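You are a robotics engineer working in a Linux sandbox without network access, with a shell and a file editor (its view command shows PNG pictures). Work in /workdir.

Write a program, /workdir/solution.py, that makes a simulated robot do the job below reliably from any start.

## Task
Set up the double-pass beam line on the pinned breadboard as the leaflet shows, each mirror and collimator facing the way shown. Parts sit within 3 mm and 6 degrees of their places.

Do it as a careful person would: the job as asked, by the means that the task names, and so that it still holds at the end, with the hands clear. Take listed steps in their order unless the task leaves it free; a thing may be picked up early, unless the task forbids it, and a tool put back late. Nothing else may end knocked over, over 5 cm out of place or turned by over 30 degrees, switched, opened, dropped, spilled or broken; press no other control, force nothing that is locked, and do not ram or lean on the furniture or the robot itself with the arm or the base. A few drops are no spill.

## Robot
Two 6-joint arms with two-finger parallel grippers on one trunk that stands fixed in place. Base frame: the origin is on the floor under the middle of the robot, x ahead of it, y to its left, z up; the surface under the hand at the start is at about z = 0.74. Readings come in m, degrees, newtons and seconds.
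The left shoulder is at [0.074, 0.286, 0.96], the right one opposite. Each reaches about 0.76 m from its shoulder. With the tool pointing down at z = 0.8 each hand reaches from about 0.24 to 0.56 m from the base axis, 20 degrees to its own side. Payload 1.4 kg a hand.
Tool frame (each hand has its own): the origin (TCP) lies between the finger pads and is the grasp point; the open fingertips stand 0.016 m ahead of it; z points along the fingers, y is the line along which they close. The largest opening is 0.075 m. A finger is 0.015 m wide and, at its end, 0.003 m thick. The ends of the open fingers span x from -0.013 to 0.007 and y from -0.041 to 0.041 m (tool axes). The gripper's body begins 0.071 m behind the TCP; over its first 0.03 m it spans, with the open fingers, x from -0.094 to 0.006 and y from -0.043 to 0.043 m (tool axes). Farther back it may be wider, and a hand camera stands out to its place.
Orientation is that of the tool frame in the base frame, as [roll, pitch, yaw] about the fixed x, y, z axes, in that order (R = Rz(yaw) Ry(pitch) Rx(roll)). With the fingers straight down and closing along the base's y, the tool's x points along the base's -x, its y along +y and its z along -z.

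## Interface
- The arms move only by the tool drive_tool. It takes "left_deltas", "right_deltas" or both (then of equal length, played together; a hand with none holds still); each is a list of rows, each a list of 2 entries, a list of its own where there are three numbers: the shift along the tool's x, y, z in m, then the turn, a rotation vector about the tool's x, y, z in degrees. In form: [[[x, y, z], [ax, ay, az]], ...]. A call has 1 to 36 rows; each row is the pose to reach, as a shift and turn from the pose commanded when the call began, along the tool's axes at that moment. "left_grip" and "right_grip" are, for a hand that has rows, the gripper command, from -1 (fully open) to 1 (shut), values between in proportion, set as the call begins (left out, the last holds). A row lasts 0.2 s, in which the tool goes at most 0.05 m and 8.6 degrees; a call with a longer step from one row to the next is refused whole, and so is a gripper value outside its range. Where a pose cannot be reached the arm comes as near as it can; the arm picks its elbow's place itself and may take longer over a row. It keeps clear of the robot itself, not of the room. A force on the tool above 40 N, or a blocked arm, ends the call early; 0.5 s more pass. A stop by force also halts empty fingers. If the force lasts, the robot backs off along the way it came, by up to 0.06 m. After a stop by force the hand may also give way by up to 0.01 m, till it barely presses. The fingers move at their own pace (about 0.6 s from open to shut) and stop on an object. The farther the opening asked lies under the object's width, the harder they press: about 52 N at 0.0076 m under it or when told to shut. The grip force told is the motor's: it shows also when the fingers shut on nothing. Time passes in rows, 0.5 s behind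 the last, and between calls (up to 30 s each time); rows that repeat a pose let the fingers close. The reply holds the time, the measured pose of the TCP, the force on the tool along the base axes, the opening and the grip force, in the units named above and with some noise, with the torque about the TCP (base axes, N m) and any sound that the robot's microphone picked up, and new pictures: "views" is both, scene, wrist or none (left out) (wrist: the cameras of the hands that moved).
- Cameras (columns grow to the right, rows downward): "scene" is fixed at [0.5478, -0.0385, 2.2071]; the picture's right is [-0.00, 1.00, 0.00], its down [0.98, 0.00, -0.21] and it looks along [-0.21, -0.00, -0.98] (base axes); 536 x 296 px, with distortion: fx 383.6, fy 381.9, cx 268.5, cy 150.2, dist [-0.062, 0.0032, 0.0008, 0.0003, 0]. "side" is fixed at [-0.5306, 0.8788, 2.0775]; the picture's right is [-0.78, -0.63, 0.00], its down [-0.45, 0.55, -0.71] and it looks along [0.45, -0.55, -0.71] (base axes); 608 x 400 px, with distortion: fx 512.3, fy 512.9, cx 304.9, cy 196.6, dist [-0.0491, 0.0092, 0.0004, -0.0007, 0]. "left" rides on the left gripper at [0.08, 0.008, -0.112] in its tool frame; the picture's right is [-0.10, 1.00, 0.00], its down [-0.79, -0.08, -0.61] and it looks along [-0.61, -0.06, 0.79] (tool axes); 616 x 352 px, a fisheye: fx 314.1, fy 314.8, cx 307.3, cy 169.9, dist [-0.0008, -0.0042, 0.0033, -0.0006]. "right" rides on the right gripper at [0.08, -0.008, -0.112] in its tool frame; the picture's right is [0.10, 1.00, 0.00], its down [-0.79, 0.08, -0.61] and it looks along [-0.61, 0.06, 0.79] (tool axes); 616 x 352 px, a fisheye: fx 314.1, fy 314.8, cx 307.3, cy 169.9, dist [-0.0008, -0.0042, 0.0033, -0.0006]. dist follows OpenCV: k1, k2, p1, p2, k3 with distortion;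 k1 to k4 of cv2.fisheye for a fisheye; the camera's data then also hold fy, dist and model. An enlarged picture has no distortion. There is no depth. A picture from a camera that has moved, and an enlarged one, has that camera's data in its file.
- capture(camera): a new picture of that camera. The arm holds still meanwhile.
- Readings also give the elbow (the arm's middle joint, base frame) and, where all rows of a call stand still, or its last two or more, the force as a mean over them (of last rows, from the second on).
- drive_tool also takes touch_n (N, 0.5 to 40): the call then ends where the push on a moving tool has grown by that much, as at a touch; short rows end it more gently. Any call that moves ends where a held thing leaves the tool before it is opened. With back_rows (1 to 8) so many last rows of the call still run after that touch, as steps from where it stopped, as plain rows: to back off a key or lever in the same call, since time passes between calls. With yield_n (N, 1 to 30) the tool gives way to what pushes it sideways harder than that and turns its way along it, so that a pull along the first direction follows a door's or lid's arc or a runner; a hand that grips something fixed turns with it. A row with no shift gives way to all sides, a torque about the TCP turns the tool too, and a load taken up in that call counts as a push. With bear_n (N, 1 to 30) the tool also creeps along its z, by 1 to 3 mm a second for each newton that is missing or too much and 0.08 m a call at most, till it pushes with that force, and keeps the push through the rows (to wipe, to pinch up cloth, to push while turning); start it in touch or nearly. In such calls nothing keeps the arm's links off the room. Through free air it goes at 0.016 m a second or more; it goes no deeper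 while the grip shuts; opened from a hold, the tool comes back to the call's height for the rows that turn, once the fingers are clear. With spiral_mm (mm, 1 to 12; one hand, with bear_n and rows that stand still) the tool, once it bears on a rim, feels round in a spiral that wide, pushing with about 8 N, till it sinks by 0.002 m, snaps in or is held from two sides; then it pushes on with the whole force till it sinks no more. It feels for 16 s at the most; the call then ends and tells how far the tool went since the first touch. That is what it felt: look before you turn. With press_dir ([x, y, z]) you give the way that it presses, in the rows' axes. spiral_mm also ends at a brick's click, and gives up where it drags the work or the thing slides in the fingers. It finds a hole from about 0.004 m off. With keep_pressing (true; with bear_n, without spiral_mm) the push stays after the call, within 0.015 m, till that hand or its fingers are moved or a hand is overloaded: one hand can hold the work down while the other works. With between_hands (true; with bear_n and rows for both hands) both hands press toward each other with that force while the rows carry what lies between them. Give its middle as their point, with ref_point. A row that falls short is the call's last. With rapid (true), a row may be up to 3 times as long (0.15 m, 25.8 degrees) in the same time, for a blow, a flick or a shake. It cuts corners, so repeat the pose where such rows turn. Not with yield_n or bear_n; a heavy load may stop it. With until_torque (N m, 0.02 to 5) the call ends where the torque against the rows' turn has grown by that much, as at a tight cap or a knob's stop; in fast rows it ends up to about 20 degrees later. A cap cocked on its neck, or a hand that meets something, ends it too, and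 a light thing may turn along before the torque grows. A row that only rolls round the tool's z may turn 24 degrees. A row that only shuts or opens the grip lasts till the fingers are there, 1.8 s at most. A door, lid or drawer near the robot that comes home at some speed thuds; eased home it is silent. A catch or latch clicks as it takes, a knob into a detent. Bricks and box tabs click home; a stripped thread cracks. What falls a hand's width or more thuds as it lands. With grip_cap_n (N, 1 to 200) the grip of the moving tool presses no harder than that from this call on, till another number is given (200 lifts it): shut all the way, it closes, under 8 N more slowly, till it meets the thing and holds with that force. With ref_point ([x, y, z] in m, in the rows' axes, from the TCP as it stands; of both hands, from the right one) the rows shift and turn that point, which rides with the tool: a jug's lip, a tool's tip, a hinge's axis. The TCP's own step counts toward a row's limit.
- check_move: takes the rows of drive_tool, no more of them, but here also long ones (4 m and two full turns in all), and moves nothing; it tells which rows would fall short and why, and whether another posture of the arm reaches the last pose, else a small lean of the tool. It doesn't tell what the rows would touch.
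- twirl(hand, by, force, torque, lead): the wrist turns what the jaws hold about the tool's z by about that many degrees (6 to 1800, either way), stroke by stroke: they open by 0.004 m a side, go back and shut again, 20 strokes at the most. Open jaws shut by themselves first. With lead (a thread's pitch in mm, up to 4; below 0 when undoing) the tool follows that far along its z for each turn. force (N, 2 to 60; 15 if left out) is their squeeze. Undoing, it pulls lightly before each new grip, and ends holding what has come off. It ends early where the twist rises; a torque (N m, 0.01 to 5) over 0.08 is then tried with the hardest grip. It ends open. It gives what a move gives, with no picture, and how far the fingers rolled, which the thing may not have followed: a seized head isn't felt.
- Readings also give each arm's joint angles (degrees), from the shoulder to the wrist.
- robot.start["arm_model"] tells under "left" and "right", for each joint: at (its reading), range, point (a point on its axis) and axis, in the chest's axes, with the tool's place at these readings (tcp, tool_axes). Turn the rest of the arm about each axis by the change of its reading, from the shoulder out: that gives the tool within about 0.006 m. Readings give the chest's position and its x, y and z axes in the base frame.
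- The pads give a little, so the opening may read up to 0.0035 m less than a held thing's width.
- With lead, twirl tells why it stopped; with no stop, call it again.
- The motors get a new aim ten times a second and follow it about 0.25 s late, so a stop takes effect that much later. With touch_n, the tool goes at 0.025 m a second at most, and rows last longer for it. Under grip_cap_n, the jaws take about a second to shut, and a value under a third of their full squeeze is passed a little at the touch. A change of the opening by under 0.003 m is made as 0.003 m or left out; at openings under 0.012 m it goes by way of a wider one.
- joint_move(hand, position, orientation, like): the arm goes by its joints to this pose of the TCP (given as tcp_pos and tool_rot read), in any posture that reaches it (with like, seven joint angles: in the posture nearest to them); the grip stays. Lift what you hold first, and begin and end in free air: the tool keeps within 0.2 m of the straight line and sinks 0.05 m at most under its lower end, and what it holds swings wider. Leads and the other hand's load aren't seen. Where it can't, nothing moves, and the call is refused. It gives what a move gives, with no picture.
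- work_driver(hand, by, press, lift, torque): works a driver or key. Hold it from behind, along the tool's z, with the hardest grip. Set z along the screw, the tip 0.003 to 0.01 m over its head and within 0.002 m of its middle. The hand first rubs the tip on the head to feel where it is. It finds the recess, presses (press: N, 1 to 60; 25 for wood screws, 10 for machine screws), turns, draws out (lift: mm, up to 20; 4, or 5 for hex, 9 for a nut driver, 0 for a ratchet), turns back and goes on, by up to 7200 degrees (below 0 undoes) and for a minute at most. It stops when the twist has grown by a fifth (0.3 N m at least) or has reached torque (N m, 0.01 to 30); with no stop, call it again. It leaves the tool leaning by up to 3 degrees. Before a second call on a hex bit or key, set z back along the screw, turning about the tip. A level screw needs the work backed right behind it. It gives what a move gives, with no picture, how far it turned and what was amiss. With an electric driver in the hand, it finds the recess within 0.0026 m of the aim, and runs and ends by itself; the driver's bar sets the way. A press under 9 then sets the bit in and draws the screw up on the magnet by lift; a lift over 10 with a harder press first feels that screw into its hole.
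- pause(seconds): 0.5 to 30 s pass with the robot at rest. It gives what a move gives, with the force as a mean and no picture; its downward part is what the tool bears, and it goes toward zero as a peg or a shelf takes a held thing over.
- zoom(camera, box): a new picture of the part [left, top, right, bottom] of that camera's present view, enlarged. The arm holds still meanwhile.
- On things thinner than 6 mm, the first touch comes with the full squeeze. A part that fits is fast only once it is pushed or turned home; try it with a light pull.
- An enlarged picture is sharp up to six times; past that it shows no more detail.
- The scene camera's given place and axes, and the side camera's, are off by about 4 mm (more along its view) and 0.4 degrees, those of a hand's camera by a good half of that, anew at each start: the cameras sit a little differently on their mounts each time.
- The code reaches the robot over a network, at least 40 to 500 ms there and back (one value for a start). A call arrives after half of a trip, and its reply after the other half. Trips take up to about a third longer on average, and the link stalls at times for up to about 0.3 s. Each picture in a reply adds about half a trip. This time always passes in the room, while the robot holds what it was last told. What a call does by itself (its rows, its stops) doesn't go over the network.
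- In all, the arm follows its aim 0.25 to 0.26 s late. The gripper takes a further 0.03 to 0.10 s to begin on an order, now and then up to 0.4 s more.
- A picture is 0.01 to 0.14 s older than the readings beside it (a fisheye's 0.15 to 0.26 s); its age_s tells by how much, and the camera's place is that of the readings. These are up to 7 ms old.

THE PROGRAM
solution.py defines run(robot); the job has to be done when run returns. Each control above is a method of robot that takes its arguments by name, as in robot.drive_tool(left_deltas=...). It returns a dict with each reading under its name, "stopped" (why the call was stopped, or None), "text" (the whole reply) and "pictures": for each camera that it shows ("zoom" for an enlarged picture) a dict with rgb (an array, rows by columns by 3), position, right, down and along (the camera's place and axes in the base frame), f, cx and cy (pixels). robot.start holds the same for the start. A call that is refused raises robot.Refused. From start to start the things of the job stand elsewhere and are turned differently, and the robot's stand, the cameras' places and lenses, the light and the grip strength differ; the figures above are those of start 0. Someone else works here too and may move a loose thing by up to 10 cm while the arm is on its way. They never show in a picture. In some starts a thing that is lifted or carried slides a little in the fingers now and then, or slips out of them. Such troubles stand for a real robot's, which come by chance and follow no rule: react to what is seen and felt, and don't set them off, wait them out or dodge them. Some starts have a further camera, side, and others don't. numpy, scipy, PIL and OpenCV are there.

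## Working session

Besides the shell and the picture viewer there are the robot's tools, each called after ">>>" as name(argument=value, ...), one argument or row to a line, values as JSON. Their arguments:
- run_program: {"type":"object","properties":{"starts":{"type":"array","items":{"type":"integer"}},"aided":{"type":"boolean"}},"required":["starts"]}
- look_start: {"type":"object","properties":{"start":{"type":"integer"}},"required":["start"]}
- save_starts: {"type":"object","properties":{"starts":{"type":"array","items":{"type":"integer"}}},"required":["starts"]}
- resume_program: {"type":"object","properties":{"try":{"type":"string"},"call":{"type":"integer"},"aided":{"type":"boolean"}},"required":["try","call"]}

Start 0 reads:
clock: 0.0
left_tcp_pos: [0.2699, 0.0549, 0.9593]
left_tool_rot: [179.8, 1.3, 179.1]
left_contact_force: [-0.3, 1.2, 0.1]
left_wrist_torque: [0.0, 0.0, -0.02]
left_width: 0.075
left_grasp_force: 0.0
left_joint angles: [44.6, 17.2, 0.0, 89.2, 72.7, 91.1, 43.7]
left_elbow: [0.1301, 0.2308, 1.212]
right_tcp_pos: [0.3262, -0.2216, 0.9832]
right_tool_rot: [178.6, 0.4, -179.7]
right_contact_force: [-0.4, -0.7, 0.0]
right_wrist_torque: [0.02, -0.03, 0.02]
right_width: 0.075
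right_grasp_force: 0.0
right_joint angles: [13.6, 9.8, 0.0, 93.2, 76.3, 88.8, 13.3]
right_elbow: [0.123, -0.2849, 1.22]
chest position: [-0.0001, 0.0001, 0.96]
chest axes: [[1.0, 0.0, 0.0], [0.0, 1.0, 0.0], [0.0, 0.0, 1.0]]
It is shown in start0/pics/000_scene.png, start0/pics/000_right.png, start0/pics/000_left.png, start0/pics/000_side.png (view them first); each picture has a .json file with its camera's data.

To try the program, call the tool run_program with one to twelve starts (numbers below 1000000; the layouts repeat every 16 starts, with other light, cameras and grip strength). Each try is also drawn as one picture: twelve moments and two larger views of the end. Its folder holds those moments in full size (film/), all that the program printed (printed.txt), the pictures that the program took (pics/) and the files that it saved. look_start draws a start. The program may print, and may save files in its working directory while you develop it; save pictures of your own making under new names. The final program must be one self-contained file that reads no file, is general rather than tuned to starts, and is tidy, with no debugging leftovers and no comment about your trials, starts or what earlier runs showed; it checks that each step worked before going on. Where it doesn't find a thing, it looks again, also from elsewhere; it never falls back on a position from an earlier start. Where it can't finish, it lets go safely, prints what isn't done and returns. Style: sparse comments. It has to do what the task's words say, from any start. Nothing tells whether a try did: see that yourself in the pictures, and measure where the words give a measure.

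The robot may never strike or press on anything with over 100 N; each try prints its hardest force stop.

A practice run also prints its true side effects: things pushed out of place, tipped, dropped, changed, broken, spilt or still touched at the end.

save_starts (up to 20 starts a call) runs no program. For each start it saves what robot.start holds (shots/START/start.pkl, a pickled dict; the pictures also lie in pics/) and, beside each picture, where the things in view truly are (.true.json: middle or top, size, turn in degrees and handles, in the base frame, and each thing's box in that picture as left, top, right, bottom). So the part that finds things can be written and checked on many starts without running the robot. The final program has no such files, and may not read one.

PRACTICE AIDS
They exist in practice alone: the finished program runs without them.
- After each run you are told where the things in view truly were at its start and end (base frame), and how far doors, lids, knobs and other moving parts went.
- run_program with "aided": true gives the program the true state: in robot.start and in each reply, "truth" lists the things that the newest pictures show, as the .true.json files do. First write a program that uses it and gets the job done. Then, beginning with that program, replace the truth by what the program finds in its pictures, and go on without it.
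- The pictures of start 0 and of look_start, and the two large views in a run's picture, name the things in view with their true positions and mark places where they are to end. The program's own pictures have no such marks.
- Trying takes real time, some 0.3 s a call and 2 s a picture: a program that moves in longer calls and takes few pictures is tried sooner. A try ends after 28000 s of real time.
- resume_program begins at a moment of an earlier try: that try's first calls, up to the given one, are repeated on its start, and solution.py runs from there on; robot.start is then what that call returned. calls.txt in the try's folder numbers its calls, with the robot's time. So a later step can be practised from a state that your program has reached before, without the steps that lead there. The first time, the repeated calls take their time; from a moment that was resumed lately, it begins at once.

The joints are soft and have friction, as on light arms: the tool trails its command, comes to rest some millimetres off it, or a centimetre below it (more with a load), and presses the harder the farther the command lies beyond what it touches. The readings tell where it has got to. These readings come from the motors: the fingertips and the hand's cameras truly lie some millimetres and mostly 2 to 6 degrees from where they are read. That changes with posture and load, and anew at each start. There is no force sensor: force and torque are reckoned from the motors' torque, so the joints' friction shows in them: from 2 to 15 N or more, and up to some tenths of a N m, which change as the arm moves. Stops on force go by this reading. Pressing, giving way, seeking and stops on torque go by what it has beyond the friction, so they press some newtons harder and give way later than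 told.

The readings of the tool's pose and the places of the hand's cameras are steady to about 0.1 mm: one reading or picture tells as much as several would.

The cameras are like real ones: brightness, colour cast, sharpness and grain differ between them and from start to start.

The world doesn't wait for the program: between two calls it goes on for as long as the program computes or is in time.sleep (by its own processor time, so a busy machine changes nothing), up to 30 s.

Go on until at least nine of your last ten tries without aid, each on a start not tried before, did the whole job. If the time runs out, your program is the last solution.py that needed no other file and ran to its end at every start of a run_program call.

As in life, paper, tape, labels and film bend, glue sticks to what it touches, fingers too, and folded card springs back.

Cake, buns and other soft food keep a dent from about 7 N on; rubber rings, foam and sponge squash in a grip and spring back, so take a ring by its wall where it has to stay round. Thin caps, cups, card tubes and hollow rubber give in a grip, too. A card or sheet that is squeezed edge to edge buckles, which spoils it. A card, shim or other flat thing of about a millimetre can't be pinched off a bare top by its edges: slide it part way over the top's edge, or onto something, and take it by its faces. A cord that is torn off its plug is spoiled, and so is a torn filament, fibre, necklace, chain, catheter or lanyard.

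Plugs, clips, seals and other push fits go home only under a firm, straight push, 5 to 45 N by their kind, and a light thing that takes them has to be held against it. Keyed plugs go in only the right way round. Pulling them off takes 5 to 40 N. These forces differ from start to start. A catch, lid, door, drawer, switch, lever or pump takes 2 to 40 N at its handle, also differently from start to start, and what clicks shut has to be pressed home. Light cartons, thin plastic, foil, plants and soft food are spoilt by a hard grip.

```bash
cd /workdir; ls -laR . | head -50; cat start0/pics/*.json; nproc; free -g; python3 -c "import sys, cv2, numpy, scipy; print(sys.version, cv2.__version__, numpy.__version__, scipy.__version__)"
```

```text
.:
total 16
drwxr-xr-x  4 agent agent 4096 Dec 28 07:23 .
drwxr-xr-x 22 root  root  4096 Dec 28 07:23 ..
drwxr-xr-x  2 agent agent 4096 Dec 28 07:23 pics
drwxr-xr-x  3 agent agent 4096 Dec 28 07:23 start0

./pics:
total 8
drwxr-xr-x 2 agent agent 4096 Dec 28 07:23 .
drwxr-xr-x 4 agent agent 4096 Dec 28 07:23 ..

./start0:
total 12
drwxr-xr-x 3 agent agent 4096 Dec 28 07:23 .
drwxr-xr-x 4 agent agent 4096 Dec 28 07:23 ..
drwxr-xr-x 2 agent agent 4096 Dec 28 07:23 pics

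./start0/pics:
total 1348
drwxr-xr-x 2 agent agent   4096 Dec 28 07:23 .
drwxr-xr-x 3 agent agent   4096 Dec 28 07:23 ..
-rw-r--r-- 1 agent agent    275 Jan  1  1970 000_left.json
-rw-r--r-- 1 agent agent 332197 Jan  1  1970 000_left.png
-rw-r--r-- 1 agent agent    275 Jan  1  1970 000_right.json
-rw-r--r-- 1 agent agent 361759 Jan  1  1970 000_right.png
-rw-r--r-- 1 agent agent    271 Jan  1  1970 000_scene.json
-rw-r--r-- 1 agent agent 225866 Jan  1  1970 000_scene.png
-rw-r--r-- 1 agent agent    279 Jan  1  1970 000_side.json
-rw-r--r-- 1 agent agent 425649 Jan  1  1970 000_side.png
{"position": [0.1877, 0.064, 1.0687], "right": [0.1132, 0.9935, 0.0072], "down": [0.7701, -0.0923, 0.6311], "along": [0.6277, -0.0659, -0.7757], "f": 314.1, "cx": 307.3, "cy": 169.9, "fy": 314.8, "dist": [-0.0008, -0.0042, 0.0033, -0.0006], "model": "fisheye", "age_s": 0.16}{"position": [0.246, -0.2326, 1.0942], "right": [-0.1036, 0.9944, 0.0237], "down": [0.7811, 0.0666, 0.6209], "along": [0.6158, 0.0828, -0.7835], "f": 314.1, "cx": 307.3, "cy": 169.9, "fy": 314.8, "dist": [-0.0008, -0.0042, 0.0033, -0.0006], "model": "fisheye", "age_s": 0.22}{"position": [0.5478, -0.0385, 2.2071], "right": [-0.002, 1.0, 0.0], "down": [0.9781, 0.002, -0.2083], "along": [-0.2083, -0.0004, -0.9781], "f": 383.6, "cx": 268.5, "cy": 150.2, "fy": 381.9, "dist": [-0.062, 0.0032, 0.0008, 0.0003, 0], "model": "radial", "age_s": 0.123}{"position": [-0.5306, 0.8788, 2.0775], "right": [-0.7756, -0.6313, 0.0], "down": [-0.4451, 0.5469, -0.7091], "along": [0.4476, -0.5499, -0.7051], "f": 512.3, "cx": 304.9, "cy": 196.6, "fy": 512.9, "dist": [-0.0491, 0.0092, 0.0004, -0.0007, 0], "model": "radial", "age_s": 0.116}2
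               total        used        free      shared  buff/cache   available
Mem:               3           0           3           0           0           3
Swap:              0           0           0
3.13.15 (main, Aug  5 2026, 12:25:43) [GCC 15.3.0] 4.12.0 2.3.5 1.16.1
```

View /workdir/start0/pics/000_scene.png

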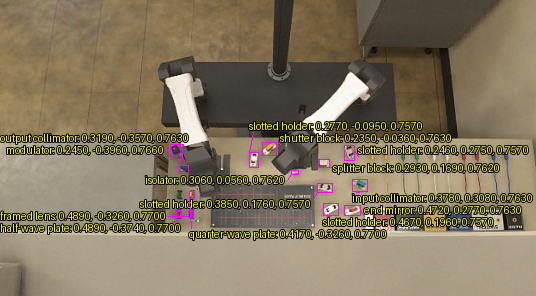

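View /workdir/start0/pics/000_right.png

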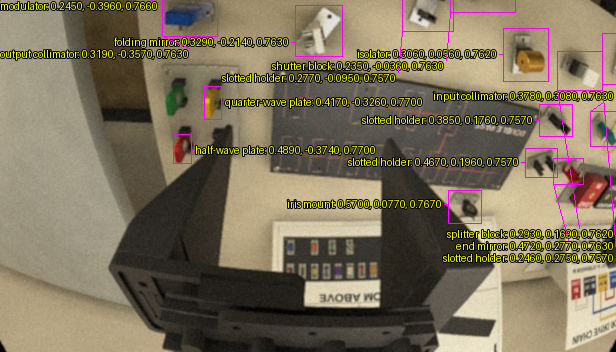

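View /workdir/start0/pics/000_left.png

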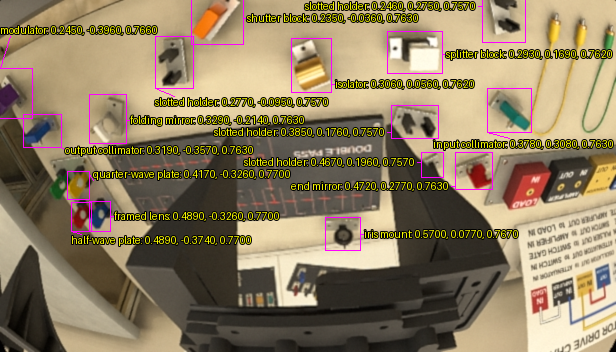

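View /workdir/start0/pics/000_side.png

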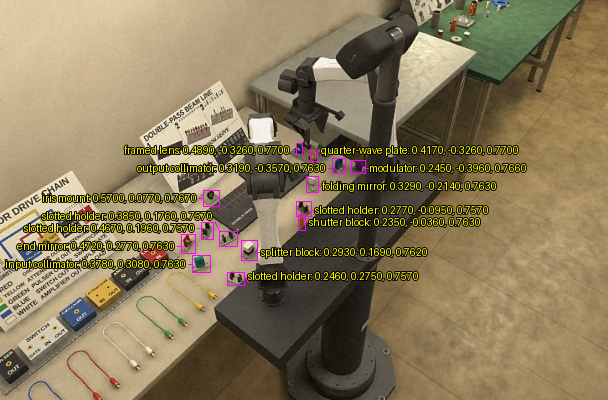

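>>> save_starts(
  starts=[0,1,2,3,4,5,6,7,8,9,10,11,12,13,14,15],
)

```text
shots/0: start.pkl, pics/000_scene.true.json, pics/000_right.true.json, pics/000_left.true.json, pics/000_side.true.json
shots/1: start.pkl, pics/000_scene.true.json, pics/000_right.true.json, pics/000_left.true.json, pics/000_side.true.json
shots/2: start.pkl, pics/000_scene.true.json, pics/000_right.true.json, pics/000_left.true.json, pics/000_side.true.json
shots/3: start.pkl, pics/000_scene.true.json, pics/000_right.true.json, pics/000_left.true.json, pics/000_side.true.json
shots/4: start.pkl, pics/000_scene.true.json, pics/000_right.true.json, pics/000_left.true.json, pics/000_side.true.json
shots/5: start.pkl, pics/000_scene.true.json, pics/000_right.true.json, pics/000_left.true.json, pics/000_side.true.json
shots/6: start.pkl, pics/000_scene.true.json, pics/000_right.true.json, pics/000_left.true.json, pics/000_side.true.json
shots/7: start.pkl, pics/000_scene.true.json, pics/000_right.true.json, pics/000_left.true.json, pics/000_side.true.json
shots/8: start.pkl, pics/000_scene.true.json, pics/000_right.true.json, pics/000_left.true.json, pics/000_side.true.json
shots/9: start.pkl, pics/000_scene.true.json, pics/000_right.true.json, pics/000_left.true.json, pics/000_side.true.json
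shots/10: start.pkl, pics/000_scene.true.json, pics/000_right.true.json, pics/000_left.true.json, pics/000_side.true.json
shots/11: start.pkl, pics/000_scene.true.json, pics/000_right.true.json, pics/000_left.true.json, pics/000_side.true.json
shots/12: start.pkl, pics/000_scene.true.json, pics/000_right.true.json, pics/000_left.true.json, pics/000_side.true.json
shots/13: start.pkl, pics/000_scene.true.json, pics/000_right.true.json, pics/000_left.true.json, pics/000_side.true.json
shots/14: start.pkl, pics/000_scene.true.json, pics/000_right.true.json, pics/000_left.true.json, pics/000_side.true.json
shots/15: start.pkl, pics/000_scene.true.json, pics/000_right.true.json, pics/000_left.true.json, pics/000_side.true.json
```

>>> look_start(
  start=1,
)

```text
clock: 0.0
left_tcp_pos: [0.3168, 0.0956, 0.9588]
left_tool_rot: [-178.5, -0.1, 179.1]
left_contact_force: [0.9, 0.2, -0.6]
left_wrist_torque: [-0.04, 0.01, -0.01]
left_width: 0.075
left_grasp_force: 0.1
left_joint angles: [33.7, 19.6, 0.0, 86.3, 73.3, 88.7, 32.8]
left_elbow: [0.15, 0.2399, 1.209]
right_tcp_pos: [0.3427, -0.1961, 0.9581]
right_tool_rot: [178.9, 0.5, -179.6]
right_contact_force: [-1.1, 1.0, -0.1]
right_wrist_torque: [-0.01, -0.03, -0.05]
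right_width: 0.075
right_grasp_force: 0.0
right_joint angles: [17.3, 14.9, 0.0, 92.6, 71.7, 89.1, 16.9]
right_elbow: [0.144, -0.2741, 1.2148]
chest position: [-0.0, 0.0, 0.9599]
chest axes: [[1.0, 0.0, 0.0], [0.0, 1.0, 0.0], [0.0, 0.0, 1.0]]
pictures: runs/002_start1/pics/000_scene.png, runs/002_start1/pics/000_right.png, runs/002_start1/pics/000_left.png, runs/002_start1/pics/000_side.png
```

```bash
cd /workdir; ls shots/0 shots/0/pics; for f in shots/0/pics/*.true.json; do echo $f; cat $f; echo; done; python3 -c "
import pickle
s=pickle.load(open('shots/0/start.pkl','rb'))
for k,v in s.items():
    if k=='pictures':
        for c,p in v.items(): print(c,{a:(b if a!='rgb' else b.shape) for a,b in p.items()})
    else: print(k,repr(v))
"
```

```text
shots/0:
pics
start.pkl

shots/0/pics:
000_left.json
000_left.png
000_left.true.json
000_right.json
000_right.png
000_right.true.json
000_scene.json
000_scene.png
000_scene.true.json
000_side.json
000_side.png
000_side.true.json
shots/0/pics/000_left.true.json
{"time_s": 0.0, "things": [{"name": "input collimator", "centre": [0.378, 0.308, 0.763], "size": [0.032, 0.054, 0.046], "yaw": 151.0, "tilt": 0, "foot_top_z": [0.74, 0.786], "box": [487, 88, 531, 132]}, {"name": "isolator", "centre": [0.306, 0.056, 0.762], "size": [0.028, 0.054, 0.044], "yaw": -73.0, "tilt": 0, "foot_top_z": [0.74, 0.784], "box": [291, 38, 331, 92]}, {"name": "splitter block", "centre": [0.293, 0.169, 0.762], "size": [0.024, 0.054, 0.045], "yaw": 0.0, "tilt": 0, "foot_top_z": [0.74, 0.785], "box": [387, 31, 442, 73]}, {"name": "modulator", "centre": [0.245, -0.396, 0.766], "size": [0.024, 0.054, 0.052], "yaw": -67.0, "tilt": 0, "foot_top_z": [0.74, 0.792], "box": [-11, 68, 32, 118]}, {"name": "iris mount", "centre": [0.57, 0.077, 0.767], "size": [0.024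, 0.054, 0.054], "yaw": -5.0, "tilt": 0, "foot_top_z": [0.74, 0.794], "box": [325, 217, 360, 250]}, {"name": "end mirror", "centre": [0.472, 0.277, 0.763], "size": [0.028, 0.054, 0.046], "yaw": -162.0, "tilt": 0, "foot_top_z": [0.74, 0.786], "box": [455, 152, 492, 189]}, {"name": "folding mirror", "centre": [0.329, -0.214, 0.763], "size": [0.033, 0.054, 0.046], "yaw": 61.0, "tilt": 0, "foot_top_z": [0.74, 0.786], "box": [89, 94, 126, 143]}, {"name": "shutter block", "centre": [0.235, -0.036, 0.763], "size": [0.024, 0.054, 0.046], "yaw": -138.0, "tilt": 0, "foot_top_z": [0.74, 0.786], "box": [191, -13, 243, 44]}, {"name": "output collimator", "centre": [0.319, -0.357, 0.763], "size": [0.032, 0.054, 0.046], "yaw": 174.0, "tilt": 0, "foot_top_z": [0.74, 0.786], "box": [23, 114, 61, 147]}, {"name": "slotted holder", "centre": [0.385, 0.176, 0.757], "size": [0.024, 0.054, 0.034], "yaw": -15.0, "tilt": 0, "foot_top_z": [0.74, 0.774], "box": [391, 105, 438, 138]}, {"name": "slotted holder", "centre": [0.467, 0.196, 0.757], "size": [0.024, 0.054, 0.034], "yaw": -153.0, "tilt": 0, "foot_top_z": [0.74, 0.774], "box": [421, 152, 443, 177]}, {"name": "slotted holder", "centre": [0.246, 0.275, 0.757], "size": [0.024, 0.054, 0.034], "yaw": -73.0, "tilt": 0, "foot_top_z": [0.74, 0.774], "box": [482, -19, 525, 42]}, {"name": "slotted holder", "centre": [0.277, -0.095, 0.757], "size": [0.024, 0.054, 0.034], "yaw": 80.0, "tilt": 0, "foot_top_z": [0.74, 0.774], "box": [155, 36, 193, 88]}, {"name": "half-wave plate", "centre": [0.489, -0.374, 0.77], "size": [0.006, 0.026, 0.048], "yaw": -90.0, "tilt": 0, "foot_top_z": [0.746, 0.794], "box": [71, 202, 91, 231]}, {"name": "framed lens", "centre": [0.489, -0.326, 0.77], "size": [0.006, 0.026, 0.048], "yaw": -90.0, "tilt": 0, "foot_top_z": [0.746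, 0.794], "box": [89, 201, 110, 231]}, {"name": "quarter-wave plate", "centre": [0.417, -0.326, 0.77], "size": [0.006, 0.026, 0.048], "yaw": -90.0, "tilt": 0, "foot_top_z": [0.746, 0.794], "box": [67, 171, 89, 199]}]}
shots/0/pics/000_right.true.json
{"time_s": 0.0, "things": [{"name": "input collimator", "centre": [0.378, 0.308, 0.763], "size": [0.032, 0.054, 0.046], "yaw": 151.0, "tilt": 0, "foot_top_z": [0.74, 0.786], "box": [590, 111, 616, 146]}, {"name": "isolator", "centre": [0.306, 0.056, 0.762], "size": [0.028, 0.054, 0.044], "yaw": -73.0, "tilt": 0, "foot_top_z": [0.74, 0.784], "box": [503, 28, 548, 81]}, {"name": "splitter block", "centre": [0.293, 0.169, 0.762], "size": [0.024, 0.054, 0.045], "yaw": 0.0, "tilt": 0, "foot_top_z": [0.74, 0.785], "box": [557, 51, 602, 90]}, {"name": "modulator", "centre": [0.245, -0.396, 0.766], "size": [0.024, 0.054, 0.052], "yaw": -67.0, "tilt": 0, "foot_top_z": [0.74, 0.792], "box": [118, -77, 187, -12]}, {"name": "iris mount", "centre": [0.57, 0.077, 0.767], "size": [0.024, 0.054, 0.054], "yaw": -5.0, "tilt": 0, "foot_top_z": [0.74, 0.794], "box": [448, 190, 481, 223]}, {"name": "end mirror", "centre": [0.472, 0.277, 0.763], "size": [0.028, 0.054, 0.046], "yaw": -162.0, "tilt": 0, "foot_top_z": [0.74, 0.786], "box": [553, 158, 583, 184]}, {"name": "folding mirror", "centre": [0.329, -0.214, 0.763], "size": [0.033, 0.054, 0.046], "yaw": 61.0, "tilt": 0, "foot_top_z": [0.74, 0.786], "box": [295, 5, 342, 56]}, {"name": "shutter block", "centre": [0.235, -0.036, 0.763], "size": [0.024, 0.054, 0.046], "yaw": -138.0, "tilt": 0, "foot_top_z": [0.74, 0.786], "box": [450, -46, 515, 12]}, {"name": "output collimator", "centre": [0.319, -0.357, 0.763], "size": [0.032, 0.054, 0.046], "yaw": 174.0, "tilt": 0, "foot_top_z": [0.74, 0.786],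 "box": [162, -7, 217, 36]}, {"name": "slotted holder", "centre": [0.385, 0.176, 0.757], "size": [0.024, 0.054, 0.034], "yaw": -15.0, "tilt": 0, "foot_top_z": [0.74, 0.774], "box": [539, 104, 572, 136]}, {"name": "slotted holder", "centre": [0.467, 0.196, 0.757], "size": [0.024, 0.054, 0.034], "yaw": -153.0, "tilt": 0, "foot_top_z": [0.74, 0.774], "box": [525, 148, 557, 177]}, {"name": "slotted holder", "centre": [0.246, 0.275, 0.757], "size": [0.024, 0.054, 0.034], "yaw": -73.0, "tilt": 0, "foot_top_z": [0.74, 0.774], "box": [602, 33, 641, 84]}, {"name": "slotted holder", "centre": [0.277, -0.095, 0.757], "size": [0.024, 0.054, 0.034], "yaw": 80.0, "tilt": 0, "foot_top_z": [0.74, 0.774], "box": [402, -26, 453, 31]}, {"name": "half-wave plate", "centre": [0.489, -0.374, 0.77], "size": [0.006, 0.026, 0.048], "yaw": -90.0, "tilt": 0, "foot_top_z": [0.746, 0.794], "box": [173, 134, 191, 163]}, {"name": "framed lens", "centre": [0.489, -0.326, 0.77], "size": [0.006, 0.026, 0.048], "yaw": -90.0, "tilt": 0, "foot_top_z": [0.746, 0.794]}, {"name": "quarter-wave plate", "centre": [0.417, -0.326, 0.77], "size": [0.006, 0.026, 0.048], "yaw": -90.0, "tilt": 0, "foot_top_z": [0.746, 0.794], "box": [204, 86, 221, 119]}]}
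shots/0/pics/000_scene.true.json
{"time_s": 0.0, "things": [{"name": "input collimator", "centre": [0.378, 0.308, 0.763], "size": [0.032, 0.054, 0.046], "yaw": 151.0, "tilt": 0, "foot_top_z": [0.74, 0.786], "box": [352, 179, 367, 191]}, {"name": "isolator", "centre": [0.306, 0.056, 0.762], "size": [0.028, 0.054, 0.044], "yaw": -73.0, "tilt": 0, "foot_top_z": [0.74, 0.784], "box": [291, 170, 298, 174]}, {"name": "splitter block", "centre": [0.293, 0.169, 0.762], "size": [0.024, 0.054, 0.045], "yaw": 0.0, "tilt": 0, "foot_top_z": [0.74, 0.785], "box": [318, 159, 329, 167]}, {"name": "modulator", "centre": [0.245, -0.396, 0.766], "size": [0.024, 0.054, 0.052], "yaw": -67.0, "tilt": 0, "foot_top_z": [0.74, 0.792], "box": [170, 144, 182, 159]}, {"name": "iris mount", "centre": [0.57, 0.077, 0.767], "size": [0.024, 0.054, 0.054], "yaw": -5.0, "tilt": 0, "foot_top_z": [0.74, 0.794]}, {"name": "end mirror", "centre": [0.472, 0.277, 0.763], "size": [0.028, 0.054, 0.046], "yaw": -162.0, "tilt": 0, "foot_top_z": [0.74, 0.786], "box": [344, 205, 360, 215]}, {"name": "folding mirror", "centre": [0.329, -0.214, 0.763], "size": [0.033, 0.054, 0.046], "yaw": 61.0, "tilt": 0, "foot_top_z": [0.74, 0.786]}, {"name": "shutter block", "centre": [0.235, -0.036, 0.763], "size": [0.024, 0.054, 0.046], "yaw": -138.0, "tilt": 0, "foot_top_z": [0.74, 0.786], "box": [262, 142, 276, 155]}, {"name": "output collimator", "centre": [0.319, -0.357, 0.763], "size": [0.032, 0.054, 0.046], "yaw": 174.0, "tilt": 0, "foot_top_z": [0.74, 0.786], "box": [179, 165, 188, 173]}, {"name": "slotted holder", "centre": [0.385, 0.176, 0.757], "size": [0.024, 0.054, 0.034], "yaw": -15.0, "tilt": 0, "foot_top_z": [0.74, 0.774], "box": [317, 183, 332, 192]}, {"name": "slotted holder", "centre": [0.467, 0.196, 0.757], "size":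 [0.024, 0.054, 0.034], "yaw": -153.0, "tilt": 0, "foot_top_z": [0.74, 0.774], "box": [323, 203, 338, 215]}, {"name": "slotted holder", "centre": [0.246, 0.275, 0.757], "size": [0.024, 0.054, 0.034], "yaw": -73.0, "tilt": 0, "foot_top_z": [0.74, 0.774], "box": [344, 145, 354, 160]}, {"name": "slotted holder", "centre": [0.277, -0.095, 0.757], "size": [0.024, 0.054, 0.034], "yaw": 80.0, "tilt": 0, "foot_top_z": [0.74, 0.774], "box": [249, 152, 258, 167]}, {"name": "half-wave plate", "centre": [0.489, -0.374, 0.77], "size": [0.006, 0.026, 0.048], "yaw": -90.0, "tilt": 0, "foot_top_z": [0.746, 0.794], "box": [176, 210, 181, 217]}, {"name": "framed lens", "centre": [0.489, -0.326, 0.77], "size": [0.006, 0.026, 0.048], "yaw": -90.0, "tilt": 0, "foot_top_z": [0.746, 0.794], "box": [188, 210, 193, 217]}, {"name": "quarter-wave plate", "centre": [0.417, -0.326, 0.77], "size": [0.006, 0.026, 0.048], "yaw": -90.0, "tilt": 0, "foot_top_z": [0.746, 0.794], "box": [189, 191, 194, 198]}]}
shots/0/pics/000_side.true.json
{"time_s": 0.0, "things": [{"name": "input collimator", "centre": [0.378, 0.308, 0.763], "size": [0.032, 0.054, 0.046], "yaw": 151.0, "tilt": 0, "foot_top_z": [0.74, 0.786], "box": [192, 255, 210, 272]}, {"name": "isolator", "centre": [0.306, 0.056, 0.762], "size": [0.028, 0.054, 0.044], "yaw": -73.0, "tilt": 0, "foot_top_z": [0.74, 0.784]}, {"name": "splitter block", "centre": [0.293, 0.169, 0.762], "size": [0.024, 0.054, 0.045], "yaw": 0.0, "tilt": 0, "foot_top_z": [0.74, 0.785], "box": [241, 240, 257, 260]}, {"name": "modulator", "centre": [0.245, -0.396, 0.766], "size": [0.024, 0.054, 0.052], "yaw": -67.0, "tilt": 0, "foot_top_z": [0.74, 0.792], "box": [351, 160, 365, 173]}, {"name": "iris mount", "centre": [0.57, 0.077, 0.767], "size": [0.024, 0.054, 0.054], "yaw":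 -5.0, "tilt": 0, "foot_top_z": [0.74, 0.794], "box": [203, 190, 219, 206]}, {"name": "end mirror", "centre": [0.472, 0.277, 0.763], "size": [0.028, 0.054, 0.046], "yaw": -162.0, "tilt": 0, "foot_top_z": [0.74, 0.786], "box": [181, 234, 195, 253]}, {"name": "folding mirror", "centre": [0.329, -0.214, 0.763], "size": [0.033, 0.054, 0.046], "yaw": 61.0, "tilt": 0, "foot_top_z": [0.74, 0.786], "box": [306, 176, 318, 192]}, {"name": "shutter block", "centre": [0.235, -0.036, 0.763], "size": [0.024, 0.054, 0.046], "yaw": -138.0, "tilt": 0, "foot_top_z": [0.74, 0.786], "box": [298, 214, 305, 230]}, {"name": "output collimator", "centre": [0.319, -0.357, 0.763], "size": [0.032, 0.054, 0.046], "yaw": 174.0, "tilt": 0, "foot_top_z": [0.74, 0.786], "box": [332, 158, 345, 173]}, {"name": "slotted holder", "centre": [0.385, 0.176, 0.757], "size": [0.024, 0.054, 0.034], "yaw": -15.0, "tilt": 0, "foot_top_z": [0.74, 0.774], "box": [219, 231, 237, 246]}, {"name": "slotted holder", "centre": [0.467, 0.196, 0.757], "size": [0.024, 0.054, 0.034], "yaw": -153.0, "tilt": 0, "foot_top_z": [0.74, 0.774], "box": [201, 222, 213, 239]}, {"name": "slotted holder", "centre": [0.246, 0.275, 0.757], "size": [0.024, 0.054, 0.034], "yaw": -73.0, "tilt": 0, "foot_top_z": [0.74, 0.774], "box": [227, 272, 244, 285]}, {"name": "slotted holder", "centre": [0.277, -0.095, 0.757], "size": [0.024, 0.054, 0.034], "yaw": 80.0, "tilt": 0, "foot_top_z": [0.74, 0.774], "box": [296, 201, 311, 216]}, {"name": "half-wave plate", "centre": [0.489, -0.374, 0.77], "size": [0.006, 0.026, 0.048], "yaw": -90.0, "tilt": 0, "foot_top_z": [0.746, 0.794]}, {"name": "framed lens", "centre": [0.489, -0.326, 0.77], "size": [0.006, 0.026, 0.048], "yaw": -90.0, "tilt": 0, "foot_top_z": [0.746, 0.794], "box": [296, 143, 302, 154]},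 {"name": "quarter-wave plate", "centre": [0.417, -0.326, 0.77], "size": [0.006, 0.026, 0.048], "yaw": -90.0, "tilt": 0, "foot_top_z": [0.746, 0.794], "box": [310, 150, 317, 161]}]}
stopped None
text 'clock: 0.0\nleft_tcp_pos: [0.2699, 0.0549, 0.9593]\nleft_tool_rot: [179.8, 1.3, 179.1]\nleft_contact_force: [-0.3, 1.2, 0.1]\nleft_wrist_torque: [0.0, 0.0, -0.02]\nleft_width: 0.075\nleft_grasp_force: 0.0\nleft_joint angles: [44.6, 17.2, 0.0, 89.2, 72.7, 91.1, 43.7]\nleft_elbow: [0.1301, 0.2308, 1.212]\nright_tcp_pos: [0.3262, -0.2216, 0.9832]\nright_tool_rot: [178.6, 0.4, -179.7]\nright_contact_force: [-0.4, -0.7, 0.0]\nright_wrist_torque: [0.02, -0.03, 0.02]\nright_width: 0.075\nright_grasp_force: 0.0\nright_joint angles: [13.6, 9.8, 0.0, 93.2, 76.3, 88.8, 13.3]\nright_elbow: [0.123, -0.2849, 1.22]\nchest position: [-0.0001, 0.0001, 0.96]\nchest axes: [[1.0, 0.0, 0.0], [0.0, 1.0, 0.0], [0.0, 0.0, 1.0]]'
clock 0.0
left_tcp_pos [0.2699, 0.0549, 0.9593]
left_tool_rot [179.8, 1.3, 179.1]
left_contact_force [-0.3, 1.2, 0.1]
left_wrist_torque [0.0, 0.0, -0.02]
left_width 0.075
left_grasp_force 0.0
left_joint angles [44.6, 17.2, 0.0, 89.2, 72.7, 91.1, 43.7]
left_elbow [0.1301, 0.2308, 1.212]
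right_tcp_pos [0.3262, -0.2216, 0.9832]
right_tool_rot [178.6, 0.4, -179.7]
right_contact_force [-0.4, -0.7, 0.0]
right_wrist_torque [0.02, -0.03, 0.02]
right_width 0.075
right_grasp_force 0.0
right_joint angles [13.6, 9.8, 0.0, 93.2, 76.3, 88.8, 13.3]
right_elbow [0.123, -0.2849, 1.22]
chest position [-0.0001, 0.0001, 0.96]
chest axes [[1.0, 0.0, 0.0], [0.0, 1.0, 0.0], [0.0, 0.0, 1.0]]
scene {'position': array([ 0.5478, -0.0385,  2.2071]), 'right': array([-0.002,  1.   ,  0.   ]), 'down': array([ 0.9781,  0.002 , -0.2083]), 'along': array([-2.083e-01, -4.000e-04, -9.781e-01]), 'f': 383.6, 'cx': 268.5, 'cy': 150.2, 'fy': 381.9, 'dist': array([-0.062 ,  0.0032,  0.0008,  0.0003,  0.    ]), 'model': 'radial', 'age_s': 0.123, 'rgb': (296, 536, 3)}
right {'position': array([ 0.246 , -0.2326,  1.0942]), 'right': array([-0.1036,  0.9944,  0.0237]), 'down': array([0.7811, 0.0666, 0.6209]), 'along': array([ 0.6158,  0.0828, -0.7835]), 'f': 314.1, 'cx': 307.3, 'cy': 169.9, 'fy': 314.8, 'dist': array([-0.0008, -0.0042,  0.0033, -0.0006]), 'model': 'fisheye', 'age_s': 0.22, 'rgb': (352, 616, 3)}
left {'position': array([0.1877, 0.064 , 1.0687]), 'right': array([0.1132, 0.9935, 0.0072]), 'down': array([ 0.7701, -0.0923,  0.6311]), 'along': array([ 0.6277, -0.0659, -0.7757]), 'f': 314.1, 'cx': 307.3, 'cy': 169.9, 'fy': 314.8, 'dist': array([-0.0008, -0.0042,  0.0033, -0.0006]), 'model': 'fisheye', 'age_s': 0.16, 'rgb': (352, 616, 3)}
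side {'position': array([-0.5306,  0.8788,  2.0775]), 'right': array([-0.7756, -0.6313,  0.    ]), 'down': array([-0.4451,  0.5469, -0.7091]), 'along': array([ 0.4476, -0.5499, -0.7051]), 'f': 512.3, 'cx': 304.9, 'cy': 196.6, 'fy': 512.9, 'dist': array([-0.0491,  0.0092,  0.0004, -0.0007,  0.    ]), 'model': 'radial', 'age_s': 0.116, 'rgb': (400, 608, 3)}
arm_model {'left': {'at': [44.6, 17.2, 0.0, 89.24, 72.74, 91.1, 43.67], 'range': [[-148.0, 173.0], [-88.0, 118.0], [0.0, 0.0], [2.0, 175.0], [-88.0, 88.0], [2.0, 178.0], [-118.0, 118.0]], 'point': [[0.06, 0.3, -0.0409], [0.0742, 0.2859, 0.0], [0.0742, 0.2859, 0.0], [0.1298, 0.2311, 0.2522], [0.3092, 0.0542, 0.2404], [0.3381, 0.0258, 0.167], [0.3108, 0.0536, 0.1311]], 'axis': [[0.0, 0.0, -1.0], [0.7021, 0.7121, 0.0], [0.0, 0.0, 0.0], [0.7021, 0.7121, 0.0], [0.7021, 0.7121, 0.0], [0.712, -0.702, 0.0142], [-0.0236, -0.0036, 0.9997]], 'slides': [False, False, False, False, False, False, False], 'tcp': [0.2699, 0.0548, -0.0009], 'tool_axes': [[-0.9996, 0.0161, -0.0235], [0.016, 0.9999, 0.004], [0.0236, 0.0036, -0.9997]]}, 'right': {'at': [13.59, 9.76, 0.0, 93.17, 76.32, 88.77, 13.26], 'range': [[-148.0, 173.0], [-88.0, 118.0], [0.0, 0.0], [2.0, 175.0], [-88.0, 88.0], [2.0, 178.0], [-118.0, 118.0]], 'point': [[0.06, -0.3, -0.0409], [0.0794, -0.2953, 0.0], [0.0794, -0.2953, 0.0], [0.123, -0.2848, 0.2602], [0.3681, -0.2255, 0.2638], [0.4074, -0.216, 0.1903], [0.3693, -0.2245, 0.1545]], 'axis': [[0.0, 0.0, 1.0], [-0.2349, 0.972, 0.0], [0.0, 0.0, 0.0], [-0.2349, 0.972, 0.0], [-0.2349, 0.972, 0.0], [-0.9719, -0.2349, -0.013], [0.0076, 0.0239, -0.9997]], 'slides': [False, False, False, False, False, False, False], 'tcp': [0.3263, -0.2216, 0.0232], 'tool_axes': [[-1.0, -0.0057, -0.0077], [-0.0059, 0.9997, 0.0239], [0.0076, 0.0239, -0.9997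]]}}
```

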